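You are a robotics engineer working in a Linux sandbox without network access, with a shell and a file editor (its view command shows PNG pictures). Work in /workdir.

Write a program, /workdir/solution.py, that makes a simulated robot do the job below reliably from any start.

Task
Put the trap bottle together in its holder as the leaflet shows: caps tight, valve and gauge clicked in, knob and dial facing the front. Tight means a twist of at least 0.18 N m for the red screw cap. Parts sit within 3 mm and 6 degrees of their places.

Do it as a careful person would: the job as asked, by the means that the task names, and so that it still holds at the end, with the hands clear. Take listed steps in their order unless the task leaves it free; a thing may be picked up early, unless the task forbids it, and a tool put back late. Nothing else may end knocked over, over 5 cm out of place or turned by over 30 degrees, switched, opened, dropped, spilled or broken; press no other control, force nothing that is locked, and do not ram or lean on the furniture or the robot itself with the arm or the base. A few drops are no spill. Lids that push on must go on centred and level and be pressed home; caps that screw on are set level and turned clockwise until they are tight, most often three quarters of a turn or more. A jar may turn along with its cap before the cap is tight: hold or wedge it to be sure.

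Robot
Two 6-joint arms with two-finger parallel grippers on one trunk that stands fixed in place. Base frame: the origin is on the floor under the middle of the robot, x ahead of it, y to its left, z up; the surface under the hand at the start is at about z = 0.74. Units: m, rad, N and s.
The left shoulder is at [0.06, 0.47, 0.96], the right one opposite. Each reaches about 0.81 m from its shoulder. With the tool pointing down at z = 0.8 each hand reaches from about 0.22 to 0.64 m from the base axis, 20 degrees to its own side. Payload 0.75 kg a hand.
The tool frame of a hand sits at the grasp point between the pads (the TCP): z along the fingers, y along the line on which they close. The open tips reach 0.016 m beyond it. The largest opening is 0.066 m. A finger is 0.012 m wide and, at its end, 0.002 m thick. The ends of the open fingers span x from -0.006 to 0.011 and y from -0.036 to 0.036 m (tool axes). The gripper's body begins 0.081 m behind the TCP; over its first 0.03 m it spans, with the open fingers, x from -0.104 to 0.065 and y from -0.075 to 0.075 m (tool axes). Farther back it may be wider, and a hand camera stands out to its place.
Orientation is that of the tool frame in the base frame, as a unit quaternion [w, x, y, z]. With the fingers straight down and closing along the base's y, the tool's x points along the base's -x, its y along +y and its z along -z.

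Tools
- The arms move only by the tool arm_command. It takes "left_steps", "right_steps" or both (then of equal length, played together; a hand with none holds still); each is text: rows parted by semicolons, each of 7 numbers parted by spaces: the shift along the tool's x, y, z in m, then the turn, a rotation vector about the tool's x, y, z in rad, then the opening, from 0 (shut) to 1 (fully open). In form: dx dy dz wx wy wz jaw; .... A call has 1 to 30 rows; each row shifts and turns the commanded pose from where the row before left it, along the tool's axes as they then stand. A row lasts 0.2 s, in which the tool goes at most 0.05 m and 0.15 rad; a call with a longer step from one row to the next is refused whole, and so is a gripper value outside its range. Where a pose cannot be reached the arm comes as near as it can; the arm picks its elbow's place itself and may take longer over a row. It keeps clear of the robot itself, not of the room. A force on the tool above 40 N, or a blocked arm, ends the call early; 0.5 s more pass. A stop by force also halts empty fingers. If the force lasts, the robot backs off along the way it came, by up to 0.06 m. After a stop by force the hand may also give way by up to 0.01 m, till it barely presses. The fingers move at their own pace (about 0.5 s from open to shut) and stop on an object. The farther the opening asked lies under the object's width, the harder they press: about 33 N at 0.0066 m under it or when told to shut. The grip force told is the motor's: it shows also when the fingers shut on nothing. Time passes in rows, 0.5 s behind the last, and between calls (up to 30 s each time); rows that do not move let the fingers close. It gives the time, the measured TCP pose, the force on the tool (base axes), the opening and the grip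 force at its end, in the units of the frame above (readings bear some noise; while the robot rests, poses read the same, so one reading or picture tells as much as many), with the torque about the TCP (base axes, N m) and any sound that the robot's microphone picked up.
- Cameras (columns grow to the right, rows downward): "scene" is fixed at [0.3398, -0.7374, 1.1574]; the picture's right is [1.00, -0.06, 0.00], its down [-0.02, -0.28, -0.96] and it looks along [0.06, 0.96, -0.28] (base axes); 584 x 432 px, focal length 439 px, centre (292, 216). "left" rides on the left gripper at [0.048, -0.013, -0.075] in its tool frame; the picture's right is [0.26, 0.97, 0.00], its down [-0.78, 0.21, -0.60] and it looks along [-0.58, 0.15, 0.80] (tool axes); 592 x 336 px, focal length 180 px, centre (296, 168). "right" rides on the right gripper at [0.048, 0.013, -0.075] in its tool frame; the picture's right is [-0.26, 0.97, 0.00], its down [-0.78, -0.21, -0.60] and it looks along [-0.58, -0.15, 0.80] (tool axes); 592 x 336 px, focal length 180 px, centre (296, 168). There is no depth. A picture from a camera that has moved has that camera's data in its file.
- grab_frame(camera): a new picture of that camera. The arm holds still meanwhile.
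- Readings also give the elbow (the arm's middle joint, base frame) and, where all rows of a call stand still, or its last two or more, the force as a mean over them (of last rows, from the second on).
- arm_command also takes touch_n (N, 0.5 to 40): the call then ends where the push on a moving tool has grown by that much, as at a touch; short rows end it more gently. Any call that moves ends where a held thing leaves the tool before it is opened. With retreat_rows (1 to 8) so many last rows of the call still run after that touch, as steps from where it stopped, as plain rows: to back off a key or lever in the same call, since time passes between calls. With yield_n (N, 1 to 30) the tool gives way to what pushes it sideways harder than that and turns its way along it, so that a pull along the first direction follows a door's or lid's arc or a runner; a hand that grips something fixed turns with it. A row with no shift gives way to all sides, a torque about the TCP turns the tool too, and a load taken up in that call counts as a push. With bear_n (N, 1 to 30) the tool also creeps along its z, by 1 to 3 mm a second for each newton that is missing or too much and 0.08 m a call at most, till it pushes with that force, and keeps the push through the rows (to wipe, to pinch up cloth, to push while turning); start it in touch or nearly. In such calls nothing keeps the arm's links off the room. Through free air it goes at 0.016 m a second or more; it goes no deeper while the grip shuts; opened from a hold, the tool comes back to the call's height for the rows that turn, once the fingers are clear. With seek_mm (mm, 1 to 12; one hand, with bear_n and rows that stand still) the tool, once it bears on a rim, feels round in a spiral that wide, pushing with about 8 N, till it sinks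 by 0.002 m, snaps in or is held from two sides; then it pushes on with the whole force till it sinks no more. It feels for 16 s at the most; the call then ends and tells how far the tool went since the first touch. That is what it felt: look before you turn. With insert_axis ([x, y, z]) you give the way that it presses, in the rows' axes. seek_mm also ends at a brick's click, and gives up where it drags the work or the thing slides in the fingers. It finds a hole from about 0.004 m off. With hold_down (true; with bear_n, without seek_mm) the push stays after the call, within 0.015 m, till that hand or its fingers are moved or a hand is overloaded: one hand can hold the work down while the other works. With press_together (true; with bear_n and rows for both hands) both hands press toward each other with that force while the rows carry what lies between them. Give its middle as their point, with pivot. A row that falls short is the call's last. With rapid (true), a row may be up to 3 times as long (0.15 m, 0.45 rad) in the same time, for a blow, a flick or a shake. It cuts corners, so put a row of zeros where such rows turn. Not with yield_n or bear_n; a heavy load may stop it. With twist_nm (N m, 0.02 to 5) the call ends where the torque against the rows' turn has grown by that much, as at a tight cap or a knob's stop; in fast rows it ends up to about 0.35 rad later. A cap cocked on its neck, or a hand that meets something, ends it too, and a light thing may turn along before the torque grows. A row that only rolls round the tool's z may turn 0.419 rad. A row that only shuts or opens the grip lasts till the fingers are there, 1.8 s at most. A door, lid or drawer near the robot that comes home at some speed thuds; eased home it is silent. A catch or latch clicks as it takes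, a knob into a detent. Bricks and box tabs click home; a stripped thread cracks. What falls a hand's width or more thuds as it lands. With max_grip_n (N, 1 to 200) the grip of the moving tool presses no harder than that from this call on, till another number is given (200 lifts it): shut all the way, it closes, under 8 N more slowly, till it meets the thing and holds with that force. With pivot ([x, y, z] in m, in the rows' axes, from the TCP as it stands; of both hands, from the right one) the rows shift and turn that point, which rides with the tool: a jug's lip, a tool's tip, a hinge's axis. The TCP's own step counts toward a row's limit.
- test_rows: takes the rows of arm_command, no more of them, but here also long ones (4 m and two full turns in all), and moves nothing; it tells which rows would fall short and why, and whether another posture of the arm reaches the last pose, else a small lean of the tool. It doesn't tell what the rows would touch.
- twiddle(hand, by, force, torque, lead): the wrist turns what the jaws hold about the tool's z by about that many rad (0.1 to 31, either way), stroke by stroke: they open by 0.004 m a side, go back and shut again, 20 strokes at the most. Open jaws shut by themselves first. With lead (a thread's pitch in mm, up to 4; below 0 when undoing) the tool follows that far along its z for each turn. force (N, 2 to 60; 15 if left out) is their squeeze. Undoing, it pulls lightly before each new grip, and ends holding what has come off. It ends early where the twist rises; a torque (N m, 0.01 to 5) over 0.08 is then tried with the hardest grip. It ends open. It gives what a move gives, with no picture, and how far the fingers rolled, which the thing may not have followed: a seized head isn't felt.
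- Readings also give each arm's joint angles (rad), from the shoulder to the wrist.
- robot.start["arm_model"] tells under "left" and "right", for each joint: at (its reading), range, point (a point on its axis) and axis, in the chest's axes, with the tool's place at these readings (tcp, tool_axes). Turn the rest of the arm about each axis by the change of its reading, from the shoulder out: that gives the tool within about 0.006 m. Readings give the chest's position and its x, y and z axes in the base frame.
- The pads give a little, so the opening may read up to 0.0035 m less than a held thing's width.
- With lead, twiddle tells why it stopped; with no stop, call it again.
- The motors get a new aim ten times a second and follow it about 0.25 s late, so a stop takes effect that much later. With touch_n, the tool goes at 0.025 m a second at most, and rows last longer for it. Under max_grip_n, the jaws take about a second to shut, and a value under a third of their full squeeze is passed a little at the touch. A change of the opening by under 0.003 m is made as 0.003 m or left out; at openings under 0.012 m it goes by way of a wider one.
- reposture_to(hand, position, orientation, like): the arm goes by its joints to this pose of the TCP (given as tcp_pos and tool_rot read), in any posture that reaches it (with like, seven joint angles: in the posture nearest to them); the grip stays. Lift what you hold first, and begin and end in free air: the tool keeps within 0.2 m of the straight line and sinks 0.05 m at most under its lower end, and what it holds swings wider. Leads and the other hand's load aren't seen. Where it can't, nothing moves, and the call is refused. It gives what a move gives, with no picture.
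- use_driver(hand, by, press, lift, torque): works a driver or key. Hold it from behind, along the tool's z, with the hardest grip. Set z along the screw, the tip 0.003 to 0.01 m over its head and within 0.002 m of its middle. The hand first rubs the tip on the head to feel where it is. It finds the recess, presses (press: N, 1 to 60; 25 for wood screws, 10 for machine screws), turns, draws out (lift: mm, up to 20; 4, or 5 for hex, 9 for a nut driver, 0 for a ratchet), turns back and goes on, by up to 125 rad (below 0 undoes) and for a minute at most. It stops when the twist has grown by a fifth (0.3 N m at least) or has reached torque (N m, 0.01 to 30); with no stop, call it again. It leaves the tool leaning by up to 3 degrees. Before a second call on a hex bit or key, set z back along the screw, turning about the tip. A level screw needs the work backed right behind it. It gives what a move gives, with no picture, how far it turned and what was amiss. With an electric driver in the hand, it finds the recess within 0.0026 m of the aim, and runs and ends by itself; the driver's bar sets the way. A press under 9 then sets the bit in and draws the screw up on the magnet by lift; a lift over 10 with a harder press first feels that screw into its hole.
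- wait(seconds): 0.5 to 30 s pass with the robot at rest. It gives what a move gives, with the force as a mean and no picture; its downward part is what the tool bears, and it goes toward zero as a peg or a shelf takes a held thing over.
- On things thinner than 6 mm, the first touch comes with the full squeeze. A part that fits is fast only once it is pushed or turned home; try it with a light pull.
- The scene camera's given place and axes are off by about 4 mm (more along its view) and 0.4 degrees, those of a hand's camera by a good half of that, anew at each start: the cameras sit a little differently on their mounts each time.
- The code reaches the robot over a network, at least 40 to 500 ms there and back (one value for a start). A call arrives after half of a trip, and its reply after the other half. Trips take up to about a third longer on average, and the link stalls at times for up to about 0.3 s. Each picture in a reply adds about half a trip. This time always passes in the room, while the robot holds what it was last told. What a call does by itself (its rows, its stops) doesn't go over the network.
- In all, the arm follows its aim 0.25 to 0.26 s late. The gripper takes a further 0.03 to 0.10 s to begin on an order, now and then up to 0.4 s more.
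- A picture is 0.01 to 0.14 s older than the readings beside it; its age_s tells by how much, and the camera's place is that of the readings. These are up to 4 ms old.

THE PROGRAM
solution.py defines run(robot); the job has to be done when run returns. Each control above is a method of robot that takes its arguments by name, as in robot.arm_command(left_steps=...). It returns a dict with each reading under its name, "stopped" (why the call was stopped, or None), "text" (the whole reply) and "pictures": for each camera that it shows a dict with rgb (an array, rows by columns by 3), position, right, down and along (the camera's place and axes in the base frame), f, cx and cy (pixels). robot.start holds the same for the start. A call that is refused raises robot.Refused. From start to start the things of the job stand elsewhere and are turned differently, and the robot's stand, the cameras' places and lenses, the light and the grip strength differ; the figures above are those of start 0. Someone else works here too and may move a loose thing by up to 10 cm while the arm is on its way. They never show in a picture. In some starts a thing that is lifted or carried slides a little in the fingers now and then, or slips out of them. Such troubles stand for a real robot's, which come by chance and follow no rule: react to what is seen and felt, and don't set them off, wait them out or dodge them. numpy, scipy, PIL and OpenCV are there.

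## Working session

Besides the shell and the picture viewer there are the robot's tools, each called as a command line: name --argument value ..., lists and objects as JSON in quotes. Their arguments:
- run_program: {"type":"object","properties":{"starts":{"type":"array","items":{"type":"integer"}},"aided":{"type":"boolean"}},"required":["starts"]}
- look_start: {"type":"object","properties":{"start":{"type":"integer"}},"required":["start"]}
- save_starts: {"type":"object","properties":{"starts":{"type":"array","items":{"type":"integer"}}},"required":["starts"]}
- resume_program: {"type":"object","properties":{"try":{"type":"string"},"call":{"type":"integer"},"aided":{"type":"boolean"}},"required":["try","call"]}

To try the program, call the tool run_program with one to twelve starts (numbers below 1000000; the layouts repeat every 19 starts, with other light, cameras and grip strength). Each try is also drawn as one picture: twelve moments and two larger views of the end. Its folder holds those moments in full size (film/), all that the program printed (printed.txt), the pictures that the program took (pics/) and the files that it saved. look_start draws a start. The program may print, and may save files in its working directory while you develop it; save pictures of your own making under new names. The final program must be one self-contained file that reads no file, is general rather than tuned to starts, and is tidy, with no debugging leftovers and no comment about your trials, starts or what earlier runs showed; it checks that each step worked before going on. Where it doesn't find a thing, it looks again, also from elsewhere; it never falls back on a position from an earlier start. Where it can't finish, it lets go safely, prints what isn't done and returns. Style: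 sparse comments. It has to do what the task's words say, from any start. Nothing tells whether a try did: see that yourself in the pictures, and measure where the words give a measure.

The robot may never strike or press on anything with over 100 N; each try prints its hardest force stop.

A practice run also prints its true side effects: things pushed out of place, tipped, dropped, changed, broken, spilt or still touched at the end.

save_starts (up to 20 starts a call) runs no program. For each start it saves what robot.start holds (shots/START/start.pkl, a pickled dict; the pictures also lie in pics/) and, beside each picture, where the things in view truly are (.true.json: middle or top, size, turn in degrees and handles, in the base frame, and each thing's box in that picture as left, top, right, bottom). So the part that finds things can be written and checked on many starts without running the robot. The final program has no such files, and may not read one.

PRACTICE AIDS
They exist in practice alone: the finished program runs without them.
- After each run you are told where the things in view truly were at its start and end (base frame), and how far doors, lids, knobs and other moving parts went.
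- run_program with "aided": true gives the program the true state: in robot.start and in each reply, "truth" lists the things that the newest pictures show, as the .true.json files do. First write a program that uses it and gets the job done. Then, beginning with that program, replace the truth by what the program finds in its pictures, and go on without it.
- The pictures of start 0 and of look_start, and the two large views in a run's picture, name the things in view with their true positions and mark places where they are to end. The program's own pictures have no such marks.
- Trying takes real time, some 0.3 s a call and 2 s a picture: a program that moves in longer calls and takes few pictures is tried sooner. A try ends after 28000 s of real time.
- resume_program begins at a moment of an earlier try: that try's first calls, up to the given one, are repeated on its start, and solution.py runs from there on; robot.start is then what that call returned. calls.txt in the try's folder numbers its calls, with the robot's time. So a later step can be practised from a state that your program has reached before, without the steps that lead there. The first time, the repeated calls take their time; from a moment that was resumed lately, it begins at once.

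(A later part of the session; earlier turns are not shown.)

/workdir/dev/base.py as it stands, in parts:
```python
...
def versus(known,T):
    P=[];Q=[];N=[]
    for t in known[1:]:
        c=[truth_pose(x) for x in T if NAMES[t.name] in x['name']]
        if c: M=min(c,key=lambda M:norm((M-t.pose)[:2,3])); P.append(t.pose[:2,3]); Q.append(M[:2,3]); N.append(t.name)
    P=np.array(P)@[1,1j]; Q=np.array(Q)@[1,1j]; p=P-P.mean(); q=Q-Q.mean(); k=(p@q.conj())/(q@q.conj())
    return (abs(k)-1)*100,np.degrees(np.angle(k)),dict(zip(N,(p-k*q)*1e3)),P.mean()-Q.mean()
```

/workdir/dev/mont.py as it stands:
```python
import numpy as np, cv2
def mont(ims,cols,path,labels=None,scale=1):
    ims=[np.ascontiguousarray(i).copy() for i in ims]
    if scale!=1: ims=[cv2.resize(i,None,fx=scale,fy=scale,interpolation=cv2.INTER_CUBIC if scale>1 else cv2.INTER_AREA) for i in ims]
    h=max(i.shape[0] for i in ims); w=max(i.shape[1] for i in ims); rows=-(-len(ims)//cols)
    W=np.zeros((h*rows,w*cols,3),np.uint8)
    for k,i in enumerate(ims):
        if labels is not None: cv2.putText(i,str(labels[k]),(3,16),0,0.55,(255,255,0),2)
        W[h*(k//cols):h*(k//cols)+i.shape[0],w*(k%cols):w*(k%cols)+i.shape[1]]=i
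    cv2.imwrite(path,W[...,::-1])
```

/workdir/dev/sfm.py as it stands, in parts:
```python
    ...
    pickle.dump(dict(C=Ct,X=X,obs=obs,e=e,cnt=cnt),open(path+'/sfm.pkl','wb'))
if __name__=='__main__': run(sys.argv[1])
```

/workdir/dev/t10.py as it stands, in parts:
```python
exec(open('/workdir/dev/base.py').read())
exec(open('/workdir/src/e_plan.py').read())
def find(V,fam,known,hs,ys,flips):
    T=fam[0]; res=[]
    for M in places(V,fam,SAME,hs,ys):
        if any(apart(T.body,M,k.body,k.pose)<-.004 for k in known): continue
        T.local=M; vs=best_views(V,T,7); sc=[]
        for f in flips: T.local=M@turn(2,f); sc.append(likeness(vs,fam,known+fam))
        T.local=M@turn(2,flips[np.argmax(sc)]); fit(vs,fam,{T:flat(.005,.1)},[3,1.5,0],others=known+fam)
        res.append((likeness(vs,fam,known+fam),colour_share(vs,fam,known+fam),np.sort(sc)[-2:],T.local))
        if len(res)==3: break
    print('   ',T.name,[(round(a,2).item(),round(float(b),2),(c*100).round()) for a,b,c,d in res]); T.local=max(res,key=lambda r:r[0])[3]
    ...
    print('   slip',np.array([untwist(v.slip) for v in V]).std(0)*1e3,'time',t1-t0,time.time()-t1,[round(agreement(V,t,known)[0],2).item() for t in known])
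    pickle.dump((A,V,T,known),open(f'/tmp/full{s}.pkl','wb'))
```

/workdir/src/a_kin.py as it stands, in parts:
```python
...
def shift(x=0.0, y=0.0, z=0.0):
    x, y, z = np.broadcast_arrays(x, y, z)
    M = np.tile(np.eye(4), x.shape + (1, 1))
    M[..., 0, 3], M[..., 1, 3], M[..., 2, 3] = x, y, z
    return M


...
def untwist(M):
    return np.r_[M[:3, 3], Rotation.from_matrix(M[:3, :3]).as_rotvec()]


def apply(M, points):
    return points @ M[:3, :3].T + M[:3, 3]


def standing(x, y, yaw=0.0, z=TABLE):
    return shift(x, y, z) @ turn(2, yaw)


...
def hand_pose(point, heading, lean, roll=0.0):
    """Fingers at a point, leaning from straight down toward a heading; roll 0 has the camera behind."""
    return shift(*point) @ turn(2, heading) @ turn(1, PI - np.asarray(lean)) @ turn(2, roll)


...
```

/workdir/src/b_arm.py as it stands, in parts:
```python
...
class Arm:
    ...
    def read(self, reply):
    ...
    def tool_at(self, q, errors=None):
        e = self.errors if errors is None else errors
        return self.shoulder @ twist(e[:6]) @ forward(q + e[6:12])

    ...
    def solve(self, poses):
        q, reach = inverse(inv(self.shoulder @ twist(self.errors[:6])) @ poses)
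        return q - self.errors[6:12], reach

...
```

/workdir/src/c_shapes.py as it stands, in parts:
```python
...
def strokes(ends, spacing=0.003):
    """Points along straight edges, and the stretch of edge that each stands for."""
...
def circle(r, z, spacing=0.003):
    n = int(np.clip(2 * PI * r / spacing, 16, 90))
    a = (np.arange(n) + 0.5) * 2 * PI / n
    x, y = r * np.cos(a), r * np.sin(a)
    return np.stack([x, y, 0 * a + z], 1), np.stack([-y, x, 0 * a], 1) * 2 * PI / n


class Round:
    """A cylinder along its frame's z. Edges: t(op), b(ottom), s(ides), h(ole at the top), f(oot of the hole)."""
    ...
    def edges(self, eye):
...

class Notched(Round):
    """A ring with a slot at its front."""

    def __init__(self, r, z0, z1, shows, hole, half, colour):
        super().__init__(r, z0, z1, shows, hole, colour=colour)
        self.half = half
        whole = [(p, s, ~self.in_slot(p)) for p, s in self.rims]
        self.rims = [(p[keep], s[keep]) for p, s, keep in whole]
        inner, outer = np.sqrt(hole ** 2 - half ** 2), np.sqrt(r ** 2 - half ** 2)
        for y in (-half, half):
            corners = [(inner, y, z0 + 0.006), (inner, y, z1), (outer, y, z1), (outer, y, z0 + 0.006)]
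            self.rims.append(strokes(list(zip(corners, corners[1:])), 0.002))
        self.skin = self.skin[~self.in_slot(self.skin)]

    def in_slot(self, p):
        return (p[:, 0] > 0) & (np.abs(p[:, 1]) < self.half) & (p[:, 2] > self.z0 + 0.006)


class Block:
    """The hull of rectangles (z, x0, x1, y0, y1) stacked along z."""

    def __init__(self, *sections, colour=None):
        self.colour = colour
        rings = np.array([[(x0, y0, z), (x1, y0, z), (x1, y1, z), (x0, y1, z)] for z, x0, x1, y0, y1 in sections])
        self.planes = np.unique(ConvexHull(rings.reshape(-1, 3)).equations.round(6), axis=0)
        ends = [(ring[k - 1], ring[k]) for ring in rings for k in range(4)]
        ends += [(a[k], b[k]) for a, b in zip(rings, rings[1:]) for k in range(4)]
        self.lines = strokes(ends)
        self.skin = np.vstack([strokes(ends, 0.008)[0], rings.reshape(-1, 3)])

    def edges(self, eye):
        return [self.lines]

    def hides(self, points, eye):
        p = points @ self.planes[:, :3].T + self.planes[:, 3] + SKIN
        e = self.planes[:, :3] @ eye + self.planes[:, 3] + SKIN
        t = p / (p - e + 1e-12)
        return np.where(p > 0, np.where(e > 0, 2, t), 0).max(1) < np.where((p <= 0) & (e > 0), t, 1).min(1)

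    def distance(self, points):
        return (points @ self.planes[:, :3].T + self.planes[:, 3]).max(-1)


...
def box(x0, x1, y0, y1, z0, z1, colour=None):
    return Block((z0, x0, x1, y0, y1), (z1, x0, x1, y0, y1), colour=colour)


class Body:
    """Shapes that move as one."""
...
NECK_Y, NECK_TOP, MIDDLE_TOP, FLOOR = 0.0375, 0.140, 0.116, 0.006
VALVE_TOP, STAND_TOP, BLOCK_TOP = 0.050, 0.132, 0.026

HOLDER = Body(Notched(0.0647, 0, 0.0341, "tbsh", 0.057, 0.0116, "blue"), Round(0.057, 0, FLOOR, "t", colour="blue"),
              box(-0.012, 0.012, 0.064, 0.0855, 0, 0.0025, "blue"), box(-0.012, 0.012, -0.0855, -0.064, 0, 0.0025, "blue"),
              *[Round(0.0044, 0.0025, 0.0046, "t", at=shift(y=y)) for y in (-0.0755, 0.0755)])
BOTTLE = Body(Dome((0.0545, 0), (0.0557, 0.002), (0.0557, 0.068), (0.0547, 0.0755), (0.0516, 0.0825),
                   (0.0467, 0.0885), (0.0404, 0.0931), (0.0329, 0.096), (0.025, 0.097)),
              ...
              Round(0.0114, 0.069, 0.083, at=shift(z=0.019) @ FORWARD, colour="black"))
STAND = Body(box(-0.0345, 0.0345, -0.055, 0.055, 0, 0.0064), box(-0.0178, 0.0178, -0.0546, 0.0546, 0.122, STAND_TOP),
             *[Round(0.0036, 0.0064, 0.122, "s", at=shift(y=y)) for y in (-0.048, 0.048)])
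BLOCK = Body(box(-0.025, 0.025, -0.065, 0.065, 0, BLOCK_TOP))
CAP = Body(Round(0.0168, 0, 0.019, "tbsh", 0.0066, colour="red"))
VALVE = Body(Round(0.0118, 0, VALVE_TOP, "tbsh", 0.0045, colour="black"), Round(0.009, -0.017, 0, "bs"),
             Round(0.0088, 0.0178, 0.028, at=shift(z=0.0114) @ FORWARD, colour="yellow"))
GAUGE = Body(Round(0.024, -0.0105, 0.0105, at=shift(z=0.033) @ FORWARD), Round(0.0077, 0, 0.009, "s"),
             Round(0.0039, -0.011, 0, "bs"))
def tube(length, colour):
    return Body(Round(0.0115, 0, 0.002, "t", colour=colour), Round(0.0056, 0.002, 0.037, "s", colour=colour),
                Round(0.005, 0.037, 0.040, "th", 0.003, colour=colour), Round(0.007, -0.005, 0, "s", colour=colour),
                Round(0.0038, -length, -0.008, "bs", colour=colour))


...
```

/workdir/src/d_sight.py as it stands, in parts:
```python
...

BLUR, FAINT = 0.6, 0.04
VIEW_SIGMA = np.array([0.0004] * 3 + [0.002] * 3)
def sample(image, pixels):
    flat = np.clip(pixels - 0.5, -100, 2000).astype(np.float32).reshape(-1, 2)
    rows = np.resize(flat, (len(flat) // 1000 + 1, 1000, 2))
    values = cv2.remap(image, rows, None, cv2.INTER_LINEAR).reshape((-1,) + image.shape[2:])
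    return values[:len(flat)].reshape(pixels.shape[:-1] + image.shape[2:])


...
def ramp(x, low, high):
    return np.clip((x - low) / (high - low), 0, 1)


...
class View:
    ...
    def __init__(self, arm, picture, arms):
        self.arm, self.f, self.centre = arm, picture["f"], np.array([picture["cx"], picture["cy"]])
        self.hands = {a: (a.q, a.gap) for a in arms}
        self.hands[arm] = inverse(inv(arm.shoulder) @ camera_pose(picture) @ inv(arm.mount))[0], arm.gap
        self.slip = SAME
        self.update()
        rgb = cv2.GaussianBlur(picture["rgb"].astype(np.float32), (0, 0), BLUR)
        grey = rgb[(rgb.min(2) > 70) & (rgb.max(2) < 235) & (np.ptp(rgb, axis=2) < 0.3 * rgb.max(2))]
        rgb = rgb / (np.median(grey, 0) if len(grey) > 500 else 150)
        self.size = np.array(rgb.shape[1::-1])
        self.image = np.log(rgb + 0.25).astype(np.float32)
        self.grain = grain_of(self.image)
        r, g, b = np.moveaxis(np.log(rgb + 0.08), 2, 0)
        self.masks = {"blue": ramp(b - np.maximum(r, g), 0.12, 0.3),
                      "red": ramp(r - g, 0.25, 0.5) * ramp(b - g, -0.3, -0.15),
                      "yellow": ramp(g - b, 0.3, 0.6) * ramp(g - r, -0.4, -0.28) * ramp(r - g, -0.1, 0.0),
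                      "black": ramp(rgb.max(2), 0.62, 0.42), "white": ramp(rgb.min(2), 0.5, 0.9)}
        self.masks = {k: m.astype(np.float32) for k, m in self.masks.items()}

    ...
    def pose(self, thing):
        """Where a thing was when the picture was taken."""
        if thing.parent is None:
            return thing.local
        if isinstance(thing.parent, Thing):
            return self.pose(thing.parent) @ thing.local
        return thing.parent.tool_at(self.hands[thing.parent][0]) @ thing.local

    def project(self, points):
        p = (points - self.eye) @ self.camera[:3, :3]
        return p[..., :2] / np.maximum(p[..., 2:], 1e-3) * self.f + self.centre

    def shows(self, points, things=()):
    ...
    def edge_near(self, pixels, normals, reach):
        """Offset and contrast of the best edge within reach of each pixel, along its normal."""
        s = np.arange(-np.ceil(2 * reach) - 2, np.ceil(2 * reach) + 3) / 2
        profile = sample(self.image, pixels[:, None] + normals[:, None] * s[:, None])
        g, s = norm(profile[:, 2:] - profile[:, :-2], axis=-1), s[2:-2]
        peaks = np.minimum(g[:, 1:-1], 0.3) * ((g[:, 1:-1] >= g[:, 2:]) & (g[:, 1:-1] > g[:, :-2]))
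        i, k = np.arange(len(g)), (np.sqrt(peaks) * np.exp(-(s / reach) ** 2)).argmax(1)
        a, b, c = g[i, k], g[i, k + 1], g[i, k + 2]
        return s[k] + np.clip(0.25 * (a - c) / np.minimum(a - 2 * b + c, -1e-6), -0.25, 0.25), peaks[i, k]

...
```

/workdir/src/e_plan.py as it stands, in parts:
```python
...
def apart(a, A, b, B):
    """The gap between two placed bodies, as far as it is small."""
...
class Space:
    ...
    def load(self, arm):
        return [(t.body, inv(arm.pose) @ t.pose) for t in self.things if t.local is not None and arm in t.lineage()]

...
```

```bash
cd /workdir; python3 - <<'E'
s=open('/workdir/src/d_sight.py').read()
s=s.replace("""        rgb = cv2.GaussianBlur(picture["rgb"].astype(np.float32), (0, 0), BLUR)
        grey = rgb[(rgb.min(2) > 70) & (rgb.max(2) < 235) & (np.ptp(rgb, axis=2) < 0.3 * rgb.max(2))]
        rgb = rgb / (np.median(grey, 0) if len(grey) > 500 else 150)
""","""        rgb = picture["rgb"].astype(np.float32)
        grey = rgb[(rgb.min(2) > 70) & (rgb.max(2) < 235) & (np.ptp(rgb, axis=2) < 0.3 * rgb.max(2))]
        rgb /= np.median(grey, 0) if len(grey) > 500 else 150
        self.light = cv2.GaussianBlur(rgb ** GAMMA, (0, 0), BLUR)
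        rgb = cv2.GaussianBlur(rgb, (0, 0), BLUR)
""").replace("BLUR, FAINT = 0.6, 0.04","BLUR, GAMMA, FAINT = 0.6, 1.8, 0.04")
s=s.replace("""        profile = sample(self.image, pixels[:, None] + normals[:, None] * s[:, None])
""","""        profile = sample(self.light, pixels[:, None] + normals[:, None] * s[:, None])
        profile /= 2.1 * profile.mean((1, 2), keepdims=True) + 0.15
""")
open('/workdir/src/d_sight.py','w').write(s)
s=open('/workdir/dev/t10.py').read()
s=s.replace("if any(apart(T.body,M,k.body,k.pose)<-.004 for k in known): continue","if any(apart(T.body,M,k.body,k.pose)<-.004 or norm((M-k.pose)[:3,3])<.02 for k in known): continue")
open('/workdir/dev/t10.py','w').write(s)
E
python3 dev/t10.py 0 1 2 > /tmp/o1 & python3 dev/t10.py 3 4 5 > /tmp/o2; wait; grep -h slip /tmp/o1 /tmp/o2
cat > dev/dims.py <<'E'
exec(open('/workdir/dev/base.py').read())
from collections import defaultdict
def dims(D):
  R=defaultdict(list)
  for V,known in D:
    for v in V:
        for t in known:
            M=v.pose(t); eye=apply(inv(M),v.eye)
            if norm(eye)>.4: continue
            for i,sh in enumerate(t.body.shapes):
                for j,(p,st) in enumerate(sh.edges(eye)):
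                    P=apply(M,p); ok=v.shows(P,known)
                    if ok.sum()<2: continue
                    P=P[ok]; p=p[ok]; px=v.project(P); al=(v.project(P+.01*st[ok]@M[:3,:3].T)-px)*100; L=norm(al,axis=1); n=al[:,::-1]*[-1,1]/L[:,None]
                    o,c=v.edge_near(px,n,1.5)
                    if isinstance(sh,Round):
                        l=apply(sh.back,p); ra=l*[1,1,0]; ra/=norm(ra,axis=1)[:,None]; dirs=[ra@sh.at[:3,:3].T,np.tile(sh.at[:3,2],(len(p),1))]
                    elif isinstance(sh,Dome): ra=p*[1,1,0]; dirs=[ra/norm(ra,axis=1)[:,None],0*p+UP]
                    else:
                        m=sh.skin.mean(0); hi=sh.skin.max(0); lo=sh.skin.min(0); dirs=[np.eye(3)[k]*(np.isclose(p[:,k],hi[k])*1.-np.isclose(p[:,k],lo[k]))[:,None] for k in (0,1)]+[UP*np.isclose(p[:,2],z)[:,None] for z in (lo[2],hi[2])]
                    J=np.stack([((v.project(P+1e-4*d@M[:3,:3].T)-px)*n).sum(1)*10 for d in dirs],1)
                    key=([k for k in sh.shows if k!='s']+['s']*9)[j] if isinstance(sh,Round) else ''
                    R[t.name,i,type(sh).__name__,j,key].append(np.c_[o,np.minimum(L,4)*ramp(c,.03,.15),np.minimum(L,4),J])
  for k in sorted(R):
    a=np.vstack(R[k]); o,w,L,J=a[:,0],a[:,1],a[:,2],a[:,3:]; x=np.zeros(J.shape[1])
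    for _ in range(8):
        ww=w/(1+((J@x-o)/.5)**2)**2; H=J.T*ww@J+np.eye(len(x))*3; x=np.linalg.solve(H,J.T@(ww*o))
    print(k,x.round(2).tolist(),'n %d inl %.2f'%(L.sum(),ww.sum()/L.sum()))
if __name__=='__main__':
    D=[pickle.load(open(f'/tmp/full{s}.pkl','rb')) for s in range(6)]
    dims([(V,k) for A,V,T,k in D])
E
python3 dev/dims.py
```

```text
   slip [0.1 0.1 0.2 0.6 0.5 0.6] time 14.927009105682373 2.459374189376831 [0.65, 0.61, 0.44, 0.55, 0.67, 0.57, 0.46, 0.7, 0.69, 0.29]
   slip [0.1 0.1 0.2 0.8 0.6 0.7] time 13.674722671508789 2.371936798095703 [0.65, 0.63, 0.5, 0.55, 0.65, 0.57, 0.46, 0.7, 0.69, 0.27]
   slip [0.2 0.1 0.2 0.6 0.8 0.9] time 13.528122901916504 2.4341254234313965 [0.65, 0.59, 0.49, 0.55, 0.67, 0.6, 0.49, 0.72, 0.7, 0.31]
   slip [0.1 0.1 0.2 0.6 0.5 0.6] time 14.428384780883789 2.4948368072509766 [0.64, 0.6, 0.46, 0.53, 0.68, 0.58, 0.47, 0.69, 0.66, 0.26]
   slip [0.1 0.1 0.2 0.6 0.5 0.6] time 13.622942924499512 2.0790019035339355 [0.64, 0.59, 0.42, 0.54, 0.66, 0.54, 0.43, 0.7, 0.7, 0.3]
   slip [0.2 0.1 0.2 0.8 0.8 0.8] time 13.83744502067566 2.435163974761963 [0.64, 0.58, 0.47, 0.51, 0.68, 0.6, 0.46, 0.7, 0.71, 0.3]
('block', 0, 'Block', 0, '') [-0.01, -0.03, -0.07, -0.16] n 10207 inl 0.67
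('bottle', 0, 'Dome', 0, '') [0.21, -0.37] n 9066 inl 0.25
('bottle', 1, 'Round', 0, 't') [-0.19, 0.18] n 2358 inl 0.08
('bottle', 1, 'Round', 1, 's') [-0.32, -0.0] n 610 inl 0.13
('bottle', 2, 'Round', 0, 't') [-0.05, -0.11] n 1952 inl 0.12
('bottle', 2, 'Round', 1, 's') [0.03, -0.0] n 1772 inl 0.21
('bottle', 3, 'Round', 0, 't') [0.05, -0.05] n 2265 inl 0.13
('bottle', 3, 'Round', 1, 's') [-0.07, 0.0] n 1845 inl 0.20
('bottle', 4, 'Round', 0, 't') [-0.37, 0.3] n 479 inl 0.70
('bottle', 4, 'Round', 1, 'b') [-0.17, 0.2] n 577 inl 0.35
('bottle', 4, 'Round', 2, 's') [0.24, -0.0] n 399 inl 0.75
('cap', 0, 'Round', 0, 't') [-0.24, -0.19] n 5185 inl 0.74
('cap', 0, 'Round', 1, 'b') [0.08, 0.82] n 2328 inl 0.77
('cap', 0, 'Round', 2, 'h') [0.15, -0.03] n 2073 inl 0.81
('cap', 0, 'Round', 3, 's') [0.31, -0.0] n 933 inl 0.73
('gauge', 0, 'Round', 0, 't') [-0.1, -0.42] n 2237 inl 0.37
('gauge', 0, 'Round', 1, 'b') [-0.07, 0.11] n 3279 inl 0.46
('gauge', 0, 'Round', 2, 's') [-0.12, 0.0] n 1582 inl 0.54
('gauge', 1, 'Round', 0, 's') [0.08, -0.0] n 6 inl 0.02
('holder', 0, 'Notched', 0, 't') [-0.07, 0.72] n 12604 inl 0.70
('holder', 0, 'Notched', 1, 'b') [0.13, 0.33] n 4663 inl 0.78
('holder', 0, 'Notched', 2, 'h') [0.62, -1.82] n 11261 inl 0.50
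('holder', 0, 'Notched', 3, 's') [0.3, 0.41] n 782 inl 0.39
('holder', 0, 'Notched', 4, 's') [0.36, 0.57] n 754 inl 0.42
('holder', 0, 'Notched', 5, 's') [0.1, -0.0] n 1141 inl 0.63
('holder', 1, 'Round', 0, 't') [0.74, -0.5] n 6679 inl 0.73
('holder', 2, 'Block', 0, '') [0.52, 0.25, 0.47, -1.3] n 2949 inl 0.72
('holder', 3, 'Block', 0, '') [0.53, 0.24, 0.67, -1.03] n 2638 inl 0.71
('holder', 4, 'Round', 0, 't') [0.15, -0.06] n 600 inl 0.54
('holder', 5, 'Round', 0, 't') [0.07, -0.2] n 668 inl 0.56
('long', 0, 'Round', 0, 't') [0.07, 0.08] n 1582 inl 0.75
('long', 1, 'Round', 0, 's') [0.32, 0.0] n 1613 inl 0.47
('long', 2, 'Round', 0, 't') [0.25, -0.04] n 799 inl 0.56
('long', 2, 'Round', 1, 'h') [-0.13, -0.02] n 469 inl 0.70
('long', 4, 'Round', 0, 'b') [0.16, 0.4] n 430 inl 0.28
('long', 4, 'Round', 1, 's') [0.11, 0.0] n 3575 inl 0.49
('short', 0, 'Round', 0, 't') [-0.15, 0.08] n 1585 inl 0.56
('short', 1, 'Round', 0, 's') [0.05, 0.0] n 1631 inl 0.66
('short', 2, 'Round', 0, 't') [-0.12, -0.7] n 807 inl 0.52
('short', 2, 'Round', 1, 'h') [0.13, 0.35] n 489 inl 0.49
('short', 4, 'Round', 0, 'b') [-0.22, 0.15] n 211 inl 0.67
('short', 4, 'Round', 1, 's') [0.07, 0.0] n 142 inl 0.75
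('stand', 0, 'Block', 0, '') [0.19, 0.12, -1.11, 0.53] n 6891 inl 0.58
('stand', 1, 'Block', 0, '') [0.02, 0.15, 0.36, -0.43] n 7971 inl 0.69
('stand', 2, 'Round', 0, 's') [0.21, -0.0] n 1945 inl 0.57
('stand', 3, 'Round', 0, 's') [0.15, -0.0] n 1753 inl 0.56
('valve', 0, 'Round', 0, 't') [0.0, -0.04] n 3353 inl 0.63
('valve', 0, 'Round', 1, 'b') [-0.02, 0.46] n 1104 inl 0.82
('valve', 0, 'Round', 2, 'h') [0.27, 0.04] n 1266 inl 0.71
('valve', 0, 'Round', 3, 's') [-0.03, -0.0] n 1934 inl 0.68
('valve', 2, 'Round', 0, 't') [-0.66, -0.19] n 599 inl 0.60
('valve', 2, 'Round', 1, 'b') [0.31, 0.12] n 811 inl 0.46
('valve', 2, 'Round', 2, 's') [0.05, -0.0] n 565 inl 0.51
```

```bash
cd /workdir; python3 - <<'E'
s=open('/workdir/src/c_shapes.py').read()
a=s.index("HOLDER = Body("); b=s.index("BOTTLE = Body(")
s=s[:a]+'''HOLDER = Body(Notched(0.0648, 0, 0.0343, "tbsh", 0.0577, 0.0119, "blue"), Round(0.0577, 0, FLOOR, "t", colour="blue"),
              *[box(-0.0124, 0.0124, y - 0.011, y + 0.011, 0, 0.002, "blue") for y in (-0.0749, 0.0749)],
              *[Round(0.0045, 0.002, 0.0045, "t", at=shift(y=y)) for y in (-0.0755, 0.0755)])
'''+s[b:]
s=s.replace('CAP = Body(Round(0.0168, 0, 0.019, "tbsh", 0.0066, colour="red"))','CAP = Body(Round(0.0168, 0.0006, 0.0188, "tbsh", 0.0067, colour="red"))')
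s=s.replace("box(-0.0345, 0.0345, -0.055, 0.055, 0, 0.0064)","box(-0.0348, 0.0348, -0.055, 0.055, 0, 0.0066)").replace("Round(0.0036, 0.0064","Round(0.0038, 0.0066")
s=s.replace("0.0178, -0.0546, 0.0546, 0.122, STAND_TOP","0.0178, -0.0548, 0.0548, 0.1222, STAND_TOP - 0.0003").replace('"tbsh", 0.0045, colour="black"','"tbsh", 0.0047, colour="black"')
s=s.replace("Round(0.0056, 0.002, 0.037","Round(0.0057, 0.002, 0.037").replace("Round(0.0038, -length","Round(0.0039, -length").replace("Round(0.024, -0.0105, 0.0105","Round(0.0239, -0.0104, 0.0102")
open('/workdir/src/c_shapes.py','w').write(s)
E
python3 dev/t10.py 0 1 2 > /tmp/o1 & python3 dev/t10.py 3 4 5 > /tmp/o2; wait; grep -h slip /tmp/o1 /tmp/o2;  python3 dev/dims.py | grep -E "holder|cap|stand"
cat > dev/t12.py <<'E'
exec(open('/workdir/dev/base.py').read())
CAL={'left':np.r_[-.00553,.00113,-.00154,0,0,0,rad([-.14,-.1-.08,-.02+.08,-.34,-1.84,1.72]),.00043,-.001,-.00352,rad([.11,-.16,.02])],
     'right':np.r_[0,-.00064,-.00037,0,0,0,rad([-.13,.2-.08,-.5+.08,.47,.83,-.02]),.00007,-.0018,-.00237,rad([-.04,.09,0])]}
for s in range(6):
    A,V,T,known=pickle.load(open(f'/tmp/full{s}.pkl','rb'))
    sc,rot,res,off=versus(known,T); print(s,round(sc,2),round(rot,2),{k:round(abs(v),1).item() for k,v in res.items()},[(a.errors[:3]*1e3,np.degrees(a.errors[3:5])) for a in A])
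H=known[0].pose
for a in A:
    for p,h,l in (([0,0,.16],45,35),([0,0,.16],80,40),([.15,.1,.02],40,20),([-.05,-.03,.16],20,35)):
        M=hand_pose(apply(standing(.4817,.040,PI),np.array(p)*[1,SIDE[a.hand],1]),rad(h*SIDE[a.hand]),rad(l)); q=a.solve(M)[0]
        print(a.hand,(inv(H)@a.tool_at(q)-inv(standing(.4817,.040,PI))@a.tool_at(q,CAL[a.hand]))[:3,3]*1e3,np.degrees(untwist(inv(a.tool_at(q))@a.tool_at(q,CAL[a.hand]))[3:]))
E
python3 dev/t12.py
```

```text
   slip [0.1 0.1 0.1 0.6 0.5 0.5] time 15.415412187576294 2.5714657306671143 [0.65, 0.63, 0.44, 0.55, 0.67, 0.57, 0.47, 0.73, 0.71, 0.29]
   slip [0.1 0.1 0.2 0.7 0.6 0.6] time 15.27468752861023 2.5787718296051025 [0.65, 0.64, 0.5, 0.54, 0.65, 0.57, 0.47, 0.73, 0.71, 0.27]
   slip [0.1 0.1 0.1 0.5 0.8 0.8] time 14.380152225494385 2.421684741973877 [0.65, 0.61, 0.49, 0.55, 0.67, 0.6, 0.51, 0.73, 0.73, 0.32]
   slip [0.1 0.1 0.1 0.5 0.5 0.5] time 15.35318899154663 2.7166056632995605 [0.65, 0.61, 0.46, 0.53, 0.68, 0.58, 0.48, 0.71, 0.69, 0.26]
   slip [0.1 0.1 0.1 0.6 0.4 0.4] time 15.204544067382812 2.479039192199707 [0.64, 0.61, 0.42, 0.54, 0.66, 0.54, 0.44, 0.73, 0.72, 0.3]
   slip [0.1 0.1 0.2 0.7 0.7 0.6] time 14.465287208557129 2.635960817337036 [0.65, 0.59, 0.47, 0.51, 0.69, 0.59, 0.48, 0.72, 0.73, 0.3]
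('cap', 0, 'Round', 0, 't') [-0.23, -0.06] n 5168 inl 0.75
('cap', 0, 'Round', 1, 'b') [0.13, 0.23] n 2322 inl 0.77
('cap', 0, 'Round', 2, 'h') [0.06, 0.09] n 2098 inl 0.82
('cap', 0, 'Round', 3, 's') [0.33, 0.0] n 896 inl 0.73
('holder', 0, 'Notched', 0, 't') [-0.03, 0.75] n 12235 inl 0.72
('holder', 0, 'Notched', 1, 'b') [0.12, 0.39] n 4441 inl 0.79
('holder', 0, 'Notched', 2, 'h') [0.12, -1.87] n 11022 inl 0.51
('holder', 0, 'Notched', 3, 's') [0.17, 0.07] n 728 inl 0.40
('holder', 0, 'Notched', 4, 's') [0.18, 0.31] n 702 inl 0.39
('holder', 0, 'Notched', 5, 's') [0.12, -0.0] n 1094 inl 0.65
('holder', 1, 'Round', 0, 't') [0.17, -0.27] n 6583 inl 0.74
('holder', 2, 'Block', 0, '') [0.16, 0.0, 0.87, -0.42] n 2580 inl 0.73
('holder', 3, 'Block', 0, '') [0.14, -0.01, 0.72, -0.6] n 2859 inl 0.75
('holder', 4, 'Round', 0, 't') [0.03, 0.07] n 588 inl 0.53
('holder', 5, 'Round', 0, 't') [-0.01, 0.09] n 664 inl 0.54
('stand', 0, 'Block', 0, '') [0.02, 0.2, -1.04, 0.32] n 6680 inl 0.59
('stand', 1, 'Block', 0, '') [0.09, 0.08, 0.19, -0.09] n 7733 inl 0.71
('stand', 2, 'Round', 0, 's') [0.04, 0.0] n 1869 inl 0.57
('stand', 3, 'Round', 0, 's') [0.04, -0.0] n 1686 inl 0.58
0 0.25 0.22 {'stand': 0.1, 'long': 0.2, 'short': 0.2, 'block': 0.1, 'valve': 0.4, 'gauge': 0.2, 'cap': 0.4, 'bottle': 0.2} [(array([-1.9,  1.3,  1.3]), array([0.1, 0.3])), (array([ 1.9, -1.3,  2.6]), array([0. , 0.1]))]
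1 0.22 -0.12 {'stand': 0.1, 'long': 0.2, 'short': 0.1, 'block': 0.1, 'valve': 0.5, 'gauge': 0.3, 'cap': 0.4, 'bottle': 0.2} [(array([-7.2,  2.9,  2.4]), array([0.1, 0.1])), (array([ 7.3, -2.9,  3.7]), array([0.3, 0.3]))]
2 0.12 0.57 {'stand': 0.3, 'long': 0.2, 'short': 0.2, 'block': 0.4, 'valve': 0.3, 'gauge': 0.3, 'cap': 0.7, 'bottle': 0.1} [(array([1.1, 3.2, 1.6]), array([-0.1,  0.2])), (array([-1.2, -3.3,  2.3]), array([0.2, 0.6]))]
3 0.3 -0.03 {'stand': 0.2, 'long': 0.1, 'short': 0.5, 'block': 0.5, 'valve': 0.7, 'gauge': 0.3, 'cap': 0.4, 'bottle': 0.3} [(array([-3.8,  1.4,  2.2]), array([0. , 0.2])), (array([ 3.8, -1.5,  3.8]), array([0.3, 0.1]))]
4 0.34 -0.12 {'stand': 0.2, 'long': 0.7, 'short': 0.7, 'block': 0.3, 'valve': 0.6, 'gauge': 0.4, 'cap': 0.3, 'bottle': 0.7} [(array([1.2, 1. , 1.5]), array([-0.1,  0.1])), (array([-1.1, -1.1,  3.1]), array([-0. ,  0.5]))]
5 0.36 -0.25 {'stand': 0.5, 'long': 0.3, 'short': 0.4, 'block': 0.2, 'valve': 0.1, 'gauge': 0.7, 'cap': 0.1, 'bottle': 0.6} [(array([-2.4,  1. ,  1.9]), array([0.1, 0.6])), (array([ 2.6, -1.2,  1.6]), array([0. , 0.1]))]
left [0.9 0.5 1.5] [-0.1 -0.1 -0.3]
left [1.  0.  0.9] [-0.2 -0.1 -0.3]
left [2.2 2.  2.1] [-0.3 -0.  -0.4]
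left [0.9 0.  1.4] [-0.1 -0.  -0.2]
right [0.1 0.6 0.7] [-0.  -0.  -0.3]
right [-0.1  0.7  0.6] [-0.1  0.1 -0.3]
right [0.5 0.3 1. ] [ 0.1 -0.  -0.3]
right [0.3 0.8 0.4] [-0.  -0.1 -0.2]
```

```bash
cd /workdir; python3 - <<'E'
s=open('/workdir/src/c_shapes.py').read()
a=s.index("class Notched"); b=s.index("class Block")
s=s[:a]+'''class Notched(Round):
    """A ring with a slot at its front and a bevel inside its top."""

    def __init__(self, r, height, hole, half, colour):
        super().__init__(r, 0, height, "tbs", hole, colour=colour)
        self.half = half
        self.rims = [(p[~self.in_slot(p)], s[~self.in_slot(p)]) for p, s in self.rims + [circle(hole, height - 0.0026)]]
        inner, outer = np.sqrt(hole ** 2 - half ** 2), np.sqrt(r ** 2 - half ** 2)
        for y in (-half, half):
            corners = [(inner, y, FLOOR), (inner, y, height - 0.002), (outer, y, height), (outer, y, FLOOR)]
            self.rims.append(strokes(list(zip(corners, corners[1:])), 0.002))
        self.skin = self.skin[~self.in_slot(self.skin)]

    def in_slot(self, p):
        return (p[:, 0] > 0) & (np.abs(p[:, 1]) < self.half) & (p[:, 2] > FLOOR)


'''+s[b:]
s=s.replace('Notched(0.0648, 0, 0.0343, "tbsh", 0.0577, 0.0119, "blue")','Notched(0.0648, 0.035, 0.0578, 0.012, "blue")').replace("Round(0.0577, 0, FLOOR","Round(0.0578, 0, FLOOR")
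s=s.replace("Round(0.0168, 0.0006, 0.0188","Round(0.0167, 0.0006, 0.0188")
open('/workdir/src/c_shapes.py','w').write(s)
E
python3 dev/t10.py 0 1 2 > /tmp/o1 & python3 dev/t10.py 3 4 5 > /tmp/o2; wait; grep -h slip /tmp/o1 /tmp/o2;  python3 dev/dims.py | grep -E "holder|cap|stand|block"; python3 dev/t12.py
```

```text
   slip [0.1 0.1 0.1 0.5 0.5 0.4] time 13.87974500656128 2.4745256900787354 [0.71, 0.63, 0.44, 0.55, 0.67, 0.57, 0.47, 0.74, 0.72, 0.29]
   slip [0.1 0.1 0.2 0.7 0.6 0.6] time 13.917715787887573 2.353116989135742 [0.71, 0.64, 0.5, 0.54, 0.65, 0.57, 0.47, 0.73, 0.71, 0.27]
   slip [0.1 0.1 0.2 0.5 0.8 0.9] time 13.564529418945312 2.3823699951171875 [0.72, 0.61, 0.49, 0.55, 0.67, 0.6, 0.5, 0.74, 0.73, 0.32]
   slip [0.1 0.1 0.1 0.5 0.4 0.4] time 14.025696754455566 2.6473419666290283 [0.7, 0.61, 0.46, 0.53, 0.68, 0.58, 0.48, 0.72, 0.7, 0.26]
   slip [0.1 0.1 0.1 0.6 0.4 0.4] time 14.979443311691284 2.56331729888916 [0.73, 0.61, 0.42, 0.54, 0.67, 0.54, 0.44, 0.73, 0.73, 0.3]
   slip [0.1 0.1 0.2 0.7 0.7 0.5] time 14.202664613723755 2.461716413497925 [0.71, 0.59, 0.47, 0.51, 0.68, 0.59, 0.48, 0.73, 0.73, 0.3]
('block', 0, 'Block', 0, '') [0.01, 0.04, -0.01, -0.1] n 10238 inl 0.67
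('cap', 0, 'Round', 0, 't') [-0.14, -0.02] n 5139 inl 0.75
('cap', 0, 'Round', 1, 'b') [0.22, 0.27] n 2312 inl 0.77
('cap', 0, 'Round', 2, 'h') [0.05, 0.12] n 2098 inl 0.82
('cap', 0, 'Round', 3, 's') [0.42, 0.0] n 897 inl 0.73
('holder', 0, 'Notched', 0, 't') [-0.04, 0.14] n 12252 inl 0.72
('holder', 0, 'Notched', 1, 'b') [0.1, 0.47] n 4441 inl 0.79
('holder', 0, 'Notched', 2, 's') [0.17, -0.17] n 8085 inl 0.64
('holder', 0, 'Notched', 3, 's') [0.14, 0.0] n 464 inl 0.41
('holder', 0, 'Notched', 4, 's') [0.17, -0.0] n 447 inl 0.40
('holder', 0, 'Notched', 5, 's') [0.12, -0.0] n 1119 inl 0.65
('holder', 1, 'Round', 0, 't') [0.04, -0.15] n 6583 inl 0.75
('holder', 2, 'Block', 0, '') [0.15, -0.03, 0.94, -0.38] n 2556 inl 0.74
('holder', 3, 'Block', 0, '') [0.14, -0.02, 0.79, -0.54] n 2849 inl 0.75
('holder', 4, 'Round', 0, 't') [0.02, 0.1] n 581 inl 0.54
('holder', 5, 'Round', 0, 't') [-0.03, 0.12] n 662 inl 0.55
('stand', 0, 'Block', 0, '') [0.03, 0.19, -1.0, 0.35] n 6671 inl 0.59
('stand', 1, 'Block', 0, '') [0.09, 0.08, 0.19, -0.09] n 7732 inl 0.71
('stand', 2, 'Round', 0, 's') [0.04, 0.0] n 1869 inl 0.57
('stand', 3, 'Round', 0, 's') [0.04, -0.0] n 1686 inl 0.59
0 0.25 0.22 {'stand': 0.1, 'long': 0.2, 'short': 0.2, 'block': 0.2, 'valve': 0.4, 'gauge': 0.2, 'cap': 0.4, 'bottle': 0.2} [(array([-1.9,  1.2,  1.2]), array([0. , 0.3])), (array([ 2. , -1.3,  2.6]), array([0. , 0.1]))]
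1 0.21 -0.11 {'stand': 0.1, 'long': 0.1, 'short': 0.1, 'block': 0.1, 'valve': 0.5, 'gauge': 0.3, 'cap': 0.4, 'bottle': 0.3} [(array([-7.2,  2.9,  2.2]), array([0.1, 0.1])), (array([ 7.3, -2.9,  3.9]), array([0.2, 0.3]))]
2 0.12 0.57 {'stand': 0.3, 'long': 0.2, 'short': 0.2, 'block': 0.4, 'valve': 0.3, 'gauge': 0.4, 'cap': 0.7, 'bottle': 0.1} [(array([1.1, 3.3, 1.4]), array([-0.1,  0.2])), (array([-1.2, -3.3,  2.3]), array([0.2, 0.6]))]
3 0.28 -0.02 {'stand': 0.2, 'long': 0.1, 'short': 0.5, 'block': 0.4, 'valve': 0.7, 'gauge': 0.3, 'cap': 0.4, 'bottle': 0.2} [(array([-3.9,  1.3,  2.1]), array([0. , 0.2])), (array([ 3.8, -1.4,  3.7]), array([0.3, 0.1]))]
4 0.34 -0.12 {'stand': 0.1, 'long': 0.8, 'short': 0.8, 'block': 0.3, 'valve': 0.6, 'gauge': 0.4, 'cap': 0.3, 'bottle': 0.7} [(array([1.2, 1. , 1.6]), array([-0.1,  0.1])), (array([-1.1, -1. ,  3.2]), array([-0. ,  0.4]))]
5 0.32 -0.24 {'stand': 0.5, 'long': 0.3, 'short': 0.4, 'block': 0.2, 'valve': 0.1, 'gauge': 0.7, 'cap': 0.1, 'bottle': 0.6} [(array([-2.5,  1. ,  1.7]), array([0.1, 0.6])), (array([ 2.6, -1.1,  1.4]), array([0. , 0.1]))]
left [0.9 0.5 1.6] [-0.1 -0.  -0.3]
left [1.1 0.  0.9] [-0.2 -0.1 -0.3]
left [2.2 2.  2.1] [-0.3 -0.  -0.4]
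left [1.  0.  1.5] [-0.1 -0.  -0.2]
right [0.  0.5 0.6] [-0.  -0.  -0.2]
right [-0.1  0.6  0.5] [-0.1  0.1 -0.3]
right [0.4 0.2 0.8] [ 0.  -0.  -0.3]
right [0.2 0.7 0.3] [-0.  -0.1 -0.2]
```

```bash
cd /workdir; cat src/d_sight.py | sed -n 1,125p; grep -n "" runs/016_start5/printed.txt | sed -n 1,200p | cut -c1-200 | tail -45
```

```text
# ---------------------------------------------------------------- pictures

BLUR, GAMMA, FAINT = 0.6, 1.8, 0.04
VIEW_SIGMA = np.array([0.0004] * 3 + [0.002] * 3)


def sample(image, pixels):
    flat = np.clip(pixels - 0.5, -100, 2000).astype(np.float32).reshape(-1, 2)
    rows = np.resize(flat, (len(flat) // 1000 + 1, 1000, 2))
    values = cv2.remap(image, rows, None, cv2.INTER_LINEAR).reshape((-1,) + image.shape[2:])
    return values[:len(flat)].reshape(pixels.shape[:-1] + image.shape[2:])


def grid(span, step):
    ticks = np.arange(-int(span / step), int(span / step) + 1) * step
    return np.stack(np.meshgrid(ticks, ticks), -1).reshape(-1, 2)


def ramp(x, low, high):
    return np.clip((x - low) / (high - low), 0, 1)


def grain_of(image):
    """The direction of edges, by doubled angles, nearly regardless of their contrast."""
    dy, dx = np.gradient(image, axis=(0, 1))
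    grain = np.stack([(dx * dx - dy * dy).sum(2), 2 * (dx * dy).sum(2)], -1)
    power = norm(grain, axis=2)
    return grain / (0.5 * power + 0.5 * cv2.dilate(power, np.ones((3, 3))) + FAINT ** 2)[..., None]


class View:
    """A hand camera's picture and where the hands were."""

    def __init__(self, arm, picture, arms):
        self.arm, self.f, self.centre = arm, picture["f"], np.array([picture["cx"], picture["cy"]])
        self.hands = {a: (a.q, a.gap) for a in arms}
        self.hands[arm] = inverse(inv(arm.shoulder) @ camera_pose(picture) @ inv(arm.mount))[0], arm.gap
        self.slip = SAME
        self.update()
        rgb = picture["rgb"].astype(np.float32)
        grey = rgb[(rgb.min(2) > 70) & (rgb.max(2) < 235) & (np.ptp(rgb, axis=2) < 0.3 * rgb.max(2))]
        rgb /= np.median(grey, 0) if len(grey) > 500 else 150
        self.light = cv2.GaussianBlur(rgb ** GAMMA, (0, 0), BLUR)
        rgb = cv2.GaussianBlur(rgb, (0, 0), BLUR)
        self.size = np.array(rgb.shape[1::-1])
        self.image = np.log(rgb + 0.25).astype(np.float32)
        self.grain = grain_of(self.image)
        r, g, b = np.moveaxis(np.log(rgb + 0.08), 2, 0)
        self.masks = {"blue": ramp(b - np.maximum(r, g), 0.12, 0.3),
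                      "red": ramp(r - g, 0.25, 0.5) * ramp(b - g, -0.3, -0.15),
                      "yellow": ramp(g - b, 0.3, 0.6) * ramp(g - r, -0.4, -0.28) * ramp(r - g, -0.1, 0.0),
                      "black": ramp(rgb.max(2), 0.62, 0.42), "white": ramp(rgb.min(2), 0.5, 0.9)}
        self.masks = {k: m.astype(np.float32) for k, m in self.masks.items()}

    def mounted(self, errors=None):
        return self.arm.tool_at(self.hands[self.arm][0], errors) @ self.arm.eye(errors)

    def update(self):
        self.camera = self.mounted() @ self.slip
        self.eye = self.camera[:3, 3]

    def pose(self, thing):
        """Where a thing was when the picture was taken."""
        if thing.parent is None:
            return thing.local
        if isinstance(thing.parent, Thing):
            return self.pose(thing.parent) @ thing.local
        return thing.parent.tool_at(self.hands[thing.parent][0]) @ thing.local

    def project(self, points):
        p = (points - self.eye) @ self.camera[:3, :3]
        return p[..., :2] / np.maximum(p[..., 2:], 1e-3) * self.f + self.centre

    def shows(self, points, things=()):
        pixels = self.project(points)
        seen = ((pixels > 3) & (pixels < self.size - 3)).all(1)
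        bodies = [(hand_body(a.hand, round(gap * 1000) + 1, a is self.arm), a.tool_at(q)) for a, (q, gap) in self.hands.items()]
        for body, M in bodies + [(t.body, self.pose(t)) for t in things]:
            if seen.any():
                seen[seen] = ~body.hides(apply(inv(M), points[seen]), apply(inv(M), self.eye))
        return seen

    def outline(self, thing, things):
        """A thing's visible edges: points, their pixels, normals and lengths in the picture, and which are glass."""
        M = self.pose(thing)
        points, steps, glass = thing.body.edges(apply(inv(M), self.eye))
        points, steps = apply(M, points), steps @ M[:3, :3].T
        seen = self.shows(points, things)
        points, pixels = points[seen], self.project(points[seen])
        along = (self.project(points + 0.01 * steps[seen]) - pixels) * 100
        length = norm(along, axis=1) + 1e-9
        return points, pixels, along[:, ::-1] * [-1, 1] / length[:, None], np.minimum(length, 4), glass[seen]

    def edge_near(self, pixels, normals, reach):
        """Offset and contrast of the best edge within reach of each pixel, along its normal."""
        s = np.arange(-np.ceil(2 * reach) - 2, np.ceil(2 * reach) + 3) / 2
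        profile = sample(self.light, pixels[:, None] + normals[:, None] * s[:, None])
        profile /= 2.1 * profile.mean((1, 2), keepdims=True) + 0.15
        g, s = norm(profile[:, 2:] - profile[:, :-2], axis=-1), s[2:-2]
        peaks = np.minimum(g[:, 1:-1], 0.3) * ((g[:, 1:-1] >= g[:, 2:]) & (g[:, 1:-1] > g[:, :-2]))
        i, k = np.arange(len(g)), (np.sqrt(peaks) * np.exp(-(s / reach) ** 2)).argmax(1)
        a, b, c = g[i, k], g[i, k + 1], g[i, k + 2]
        return s[k] + np.clip(0.25 * (a - c) / np.minimum(a - 2 * b + c, -1e-6), -0.25, 0.25), peaks[i, k]

    def support(self, pixels, normals, length):
        """How much of the edges' length runs along the picture's grain, for one or many placings."""
        x, y = normals.T
        grain = sample(self.grain, pixels)
        return grain[..., 0] @ (length * (x * x - y * y)) + grain[..., 1] @ (length * 2 * x * y)

    def match(self, thing, things, reach):
        """Finds a thing's edges, first as a whole within reach, then one by one."""
        points, pixels, normals, length, glass = self.outline(thing, things)
        moves = grid(reach, 0.7)
        move = moves[(self.support(pixels + moves[:, None], normals, length)
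                      * (1 - 0.2 * (moves ** 2).sum(1) / (reach + 0.1) ** 2)).argmax()]
        offset, contrast = self.edge_near(pixels + move, normals, 1.5 + 0.15 * reach)
        offset += normals @ move
        weight = length * np.where(glass, 0.5 * ramp(contrast, 0.02, 0.07), ramp(contrast, 0.03, 0.15))
        return points, normals, offset, weight


# ---------------------------------------------------------------- fitting
39:227s turn -28 err [1.3 0.7 0.3] [ 0.  -0.4  0.3] F [ 3.6 -4.2  0.2] T [9. 0. 6.] gap 32.6 30.5 
40:       cap [0.484, 0.077, 0.89] 137.0 tilt 0 [0.88, 0.899]
41:229s turn -43 err [2.1 0.4 0.2] [ 0.1 -0.2  0.3] F [ 2.8 -2.  -1.5] T [-13. -15.   6.] gap 32.6 30.9 
42:       cap [0.485, 0.077, 0.89] 122.0 tilt 0 [0.88, 0.899]
43:231s turn -58 err [2.3 0.3 0.6] [-0.  -0.2  0.1] F [-5.8  3.6  1.4] T [-10. -18.   7.] gap 32.6 30.6 
44:       cap [0.485, 0.077, 0.89] 107.0 tilt 0 [0.88, 0.899]
45:233s turn -73 err [2.4 0.3 0.7] [ 0.1 -0.1  0.2] F [-5.   3.3  1.2] T [-25.   1.   7.] gap 32.6 31.7 
46:       cap [0.485, 0.077, 0.889] 92.0 tilt 0 [0.88, 0.899]
47:234s turn -88 err [1.9 0.2 0.9] [-0.1 -0.3  0.6] F [-3.   2.4  1.3] T [ 1. 20.  5.] gap 32.6 31.4 
48:       cap [0.485, 0.077, 0.889] 77.0 tilt 0 [0.88, 0.899]
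49:244s grip err [ 0.2  0.1 -1.2] [ 0.1  0.1 -0.1] F [ 4.1 -4.9 -0.2] T [  5. -22.   4.] gap 32.3 31.2 
50:       cap [0.485, 0.078, 0.889] 77.0 tilt 0 [0.88, 0.899]
51:246s turn -13 err [ 0.3  1.  -1.1] [ 0.  -0.1  0.2] F [ 5.4 -4.7  0.1] T [14. 17.  7.] gap 32.3 30.7 
52:       cap [0.485, 0.078, 0.889] 62.0 tilt 0 [0.88, 0.899]
53:248s turn -28 err [ 0.3  1.7 -1.1] [-0.  -0.2  0.3] F [ 4.1 -4.3 -0.5] T [26. 12.  5.] gap 32.3 30.8 
54:       cap [0.484, 0.078, 0.889] 47.0 tilt 0 [0.879, 0.899]
55:250s turn -43 err [ 0.6  1.9 -1.1] [-0.1 -0.2  0.6] F [ 3.4 -2.5  0. ] T [  2. -10.   5.] gap 32.3 31.1 
56:       cap [0.484, 0.078, 0.889] 33.0 tilt 0 [0.879, 0.898]
57:252s turn -58 err [ 0.6  2.1 -1. ] [-0.2 -0.3  0.4] F [-3.3  2.8  1.3] T [7. 5. 9.] gap 32.3 31.4 
58:       cap [0.484, 0.078, 0.889] 18.0 tilt 0 [0.879, 0.898]
59:254s turn -73 err [ 1.4  2.  -0.8] [-0.2 -0.2  0.5] F [-3.9  3.2  1.6] T [18.  8.  8.] gap 32.3 31.3 
60:       cap [0.484, 0.078, 0.888] 3.0 tilt 0 [0.879, 0.898]
61:256s turn -88 err [ 1.4  1.9 -0.9] [-0.  -0.4  0.4] F [-4.2  3.   1.5] T [ 8. 18.  7.] gap 32.3 31.3 
62:       cap [0.484, 0.078, 0.888] -12.0 tilt 0 [0.879, 0.898]
63:263s grip err [ 0.4  0.1 -0.5] [0.1 0.1 0.2] F [-4.2  5.4  0.1] T [  7. -30.   4.] gap 32.3 31.0 
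64:       cap [0.484, 0.077, 0.888] -12.0 tilt 0 [0.879, 0.898]
65:265s turn -13 err [ 1.2  0.2 -0.6] [ 0.1 -0.1  0.4] F [ 4.1 -5.4 -1.3] T [14. 12. 11.] gap 32.3 31.4 
66:       cap [0.485, 0.077, 0.888] -27.0 tilt 0 [0.879, 0.898]
67:267s turn -28 err [ 1.2  0.6 -0.7] [-0.  -0.   0.3] F [ 4.8 -4.6 -1.8] T [11.  4.  6.] gap 32.3 31.1 
68:       cap [0.485, 0.077, 0.888] -42.0 tilt 0 [0.879, 0.898]
69:269s turn -43 err [ 1.1  0.9 -0.5] [-0.1 -0.1  0.5] F [ 5.1 -4.5 -1.4] T [11. 11.  4.] gap 32.3 30.2 
70:       cap [0.484, 0.078, 0.888] -57.0 tilt 0 [0.878, 0.897]
71:271s turn -58 err [ 1.3  0.9 -0.4] [-0.1 -0.1  0. ] F [-2.3  2.3  0.2] T [10.  2.  3.] gap 32.3 31.0 
72:       cap [0.484, 0.078, 0.888] -73.0 tilt 0 [0.878, 0.897]
73:273s turn -73 err [ 1.6  1.1 -0.2] [-0.1 -0.2  0.2] F [-3.5  3.4 -0.4] T [-3. 18. 12.] gap 32.3 31.4 
74:       cap [0.484, 0.078, 0.888] -88.0 tilt 0 [0.878, 0.897]
75:275s turn -88 err [ 1.7  0.9 -0.4] [-0.   0.  -0.1] F [-6.3  4.  -0.3] T [-13. -15.   7.] gap 32.3 31.0 
76:       cap [0.484, 0.078, 0.887] -103.0 tilt 0 [0.878, 0.897]
77:285s grip err [-0.2  0.4  0.2] [0.1 0.2 0.1] F [-0.1  0.   0.1] T [-5.  8. -2.] gap 32.3 31.2 
78:       cap [0.484, 0.078, 0.887] -103.0 tilt 0 [0.878, 0.897]
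79:288s up err [ 1.1 -0.2  1.5] [ 0.2 -0.2  0.1] F [-0.4  0.6 -2.7] T [-5. -1. -2.] gap 46.2 0.0 
80:       cap [0.484, 0.077, 0.887] -103.0 tilt 0 [0.878, 0.897]
81:       three-neck bottle [0.47, 0.04, 0.816] -91.0 tilt 0 [0.746, 0.886]
82:       long dip tube [0.484, 0.077, 0.847] -90.0 tilt 0 [0.768, 0.926]
83:== stage cap1 clock 287.8
```

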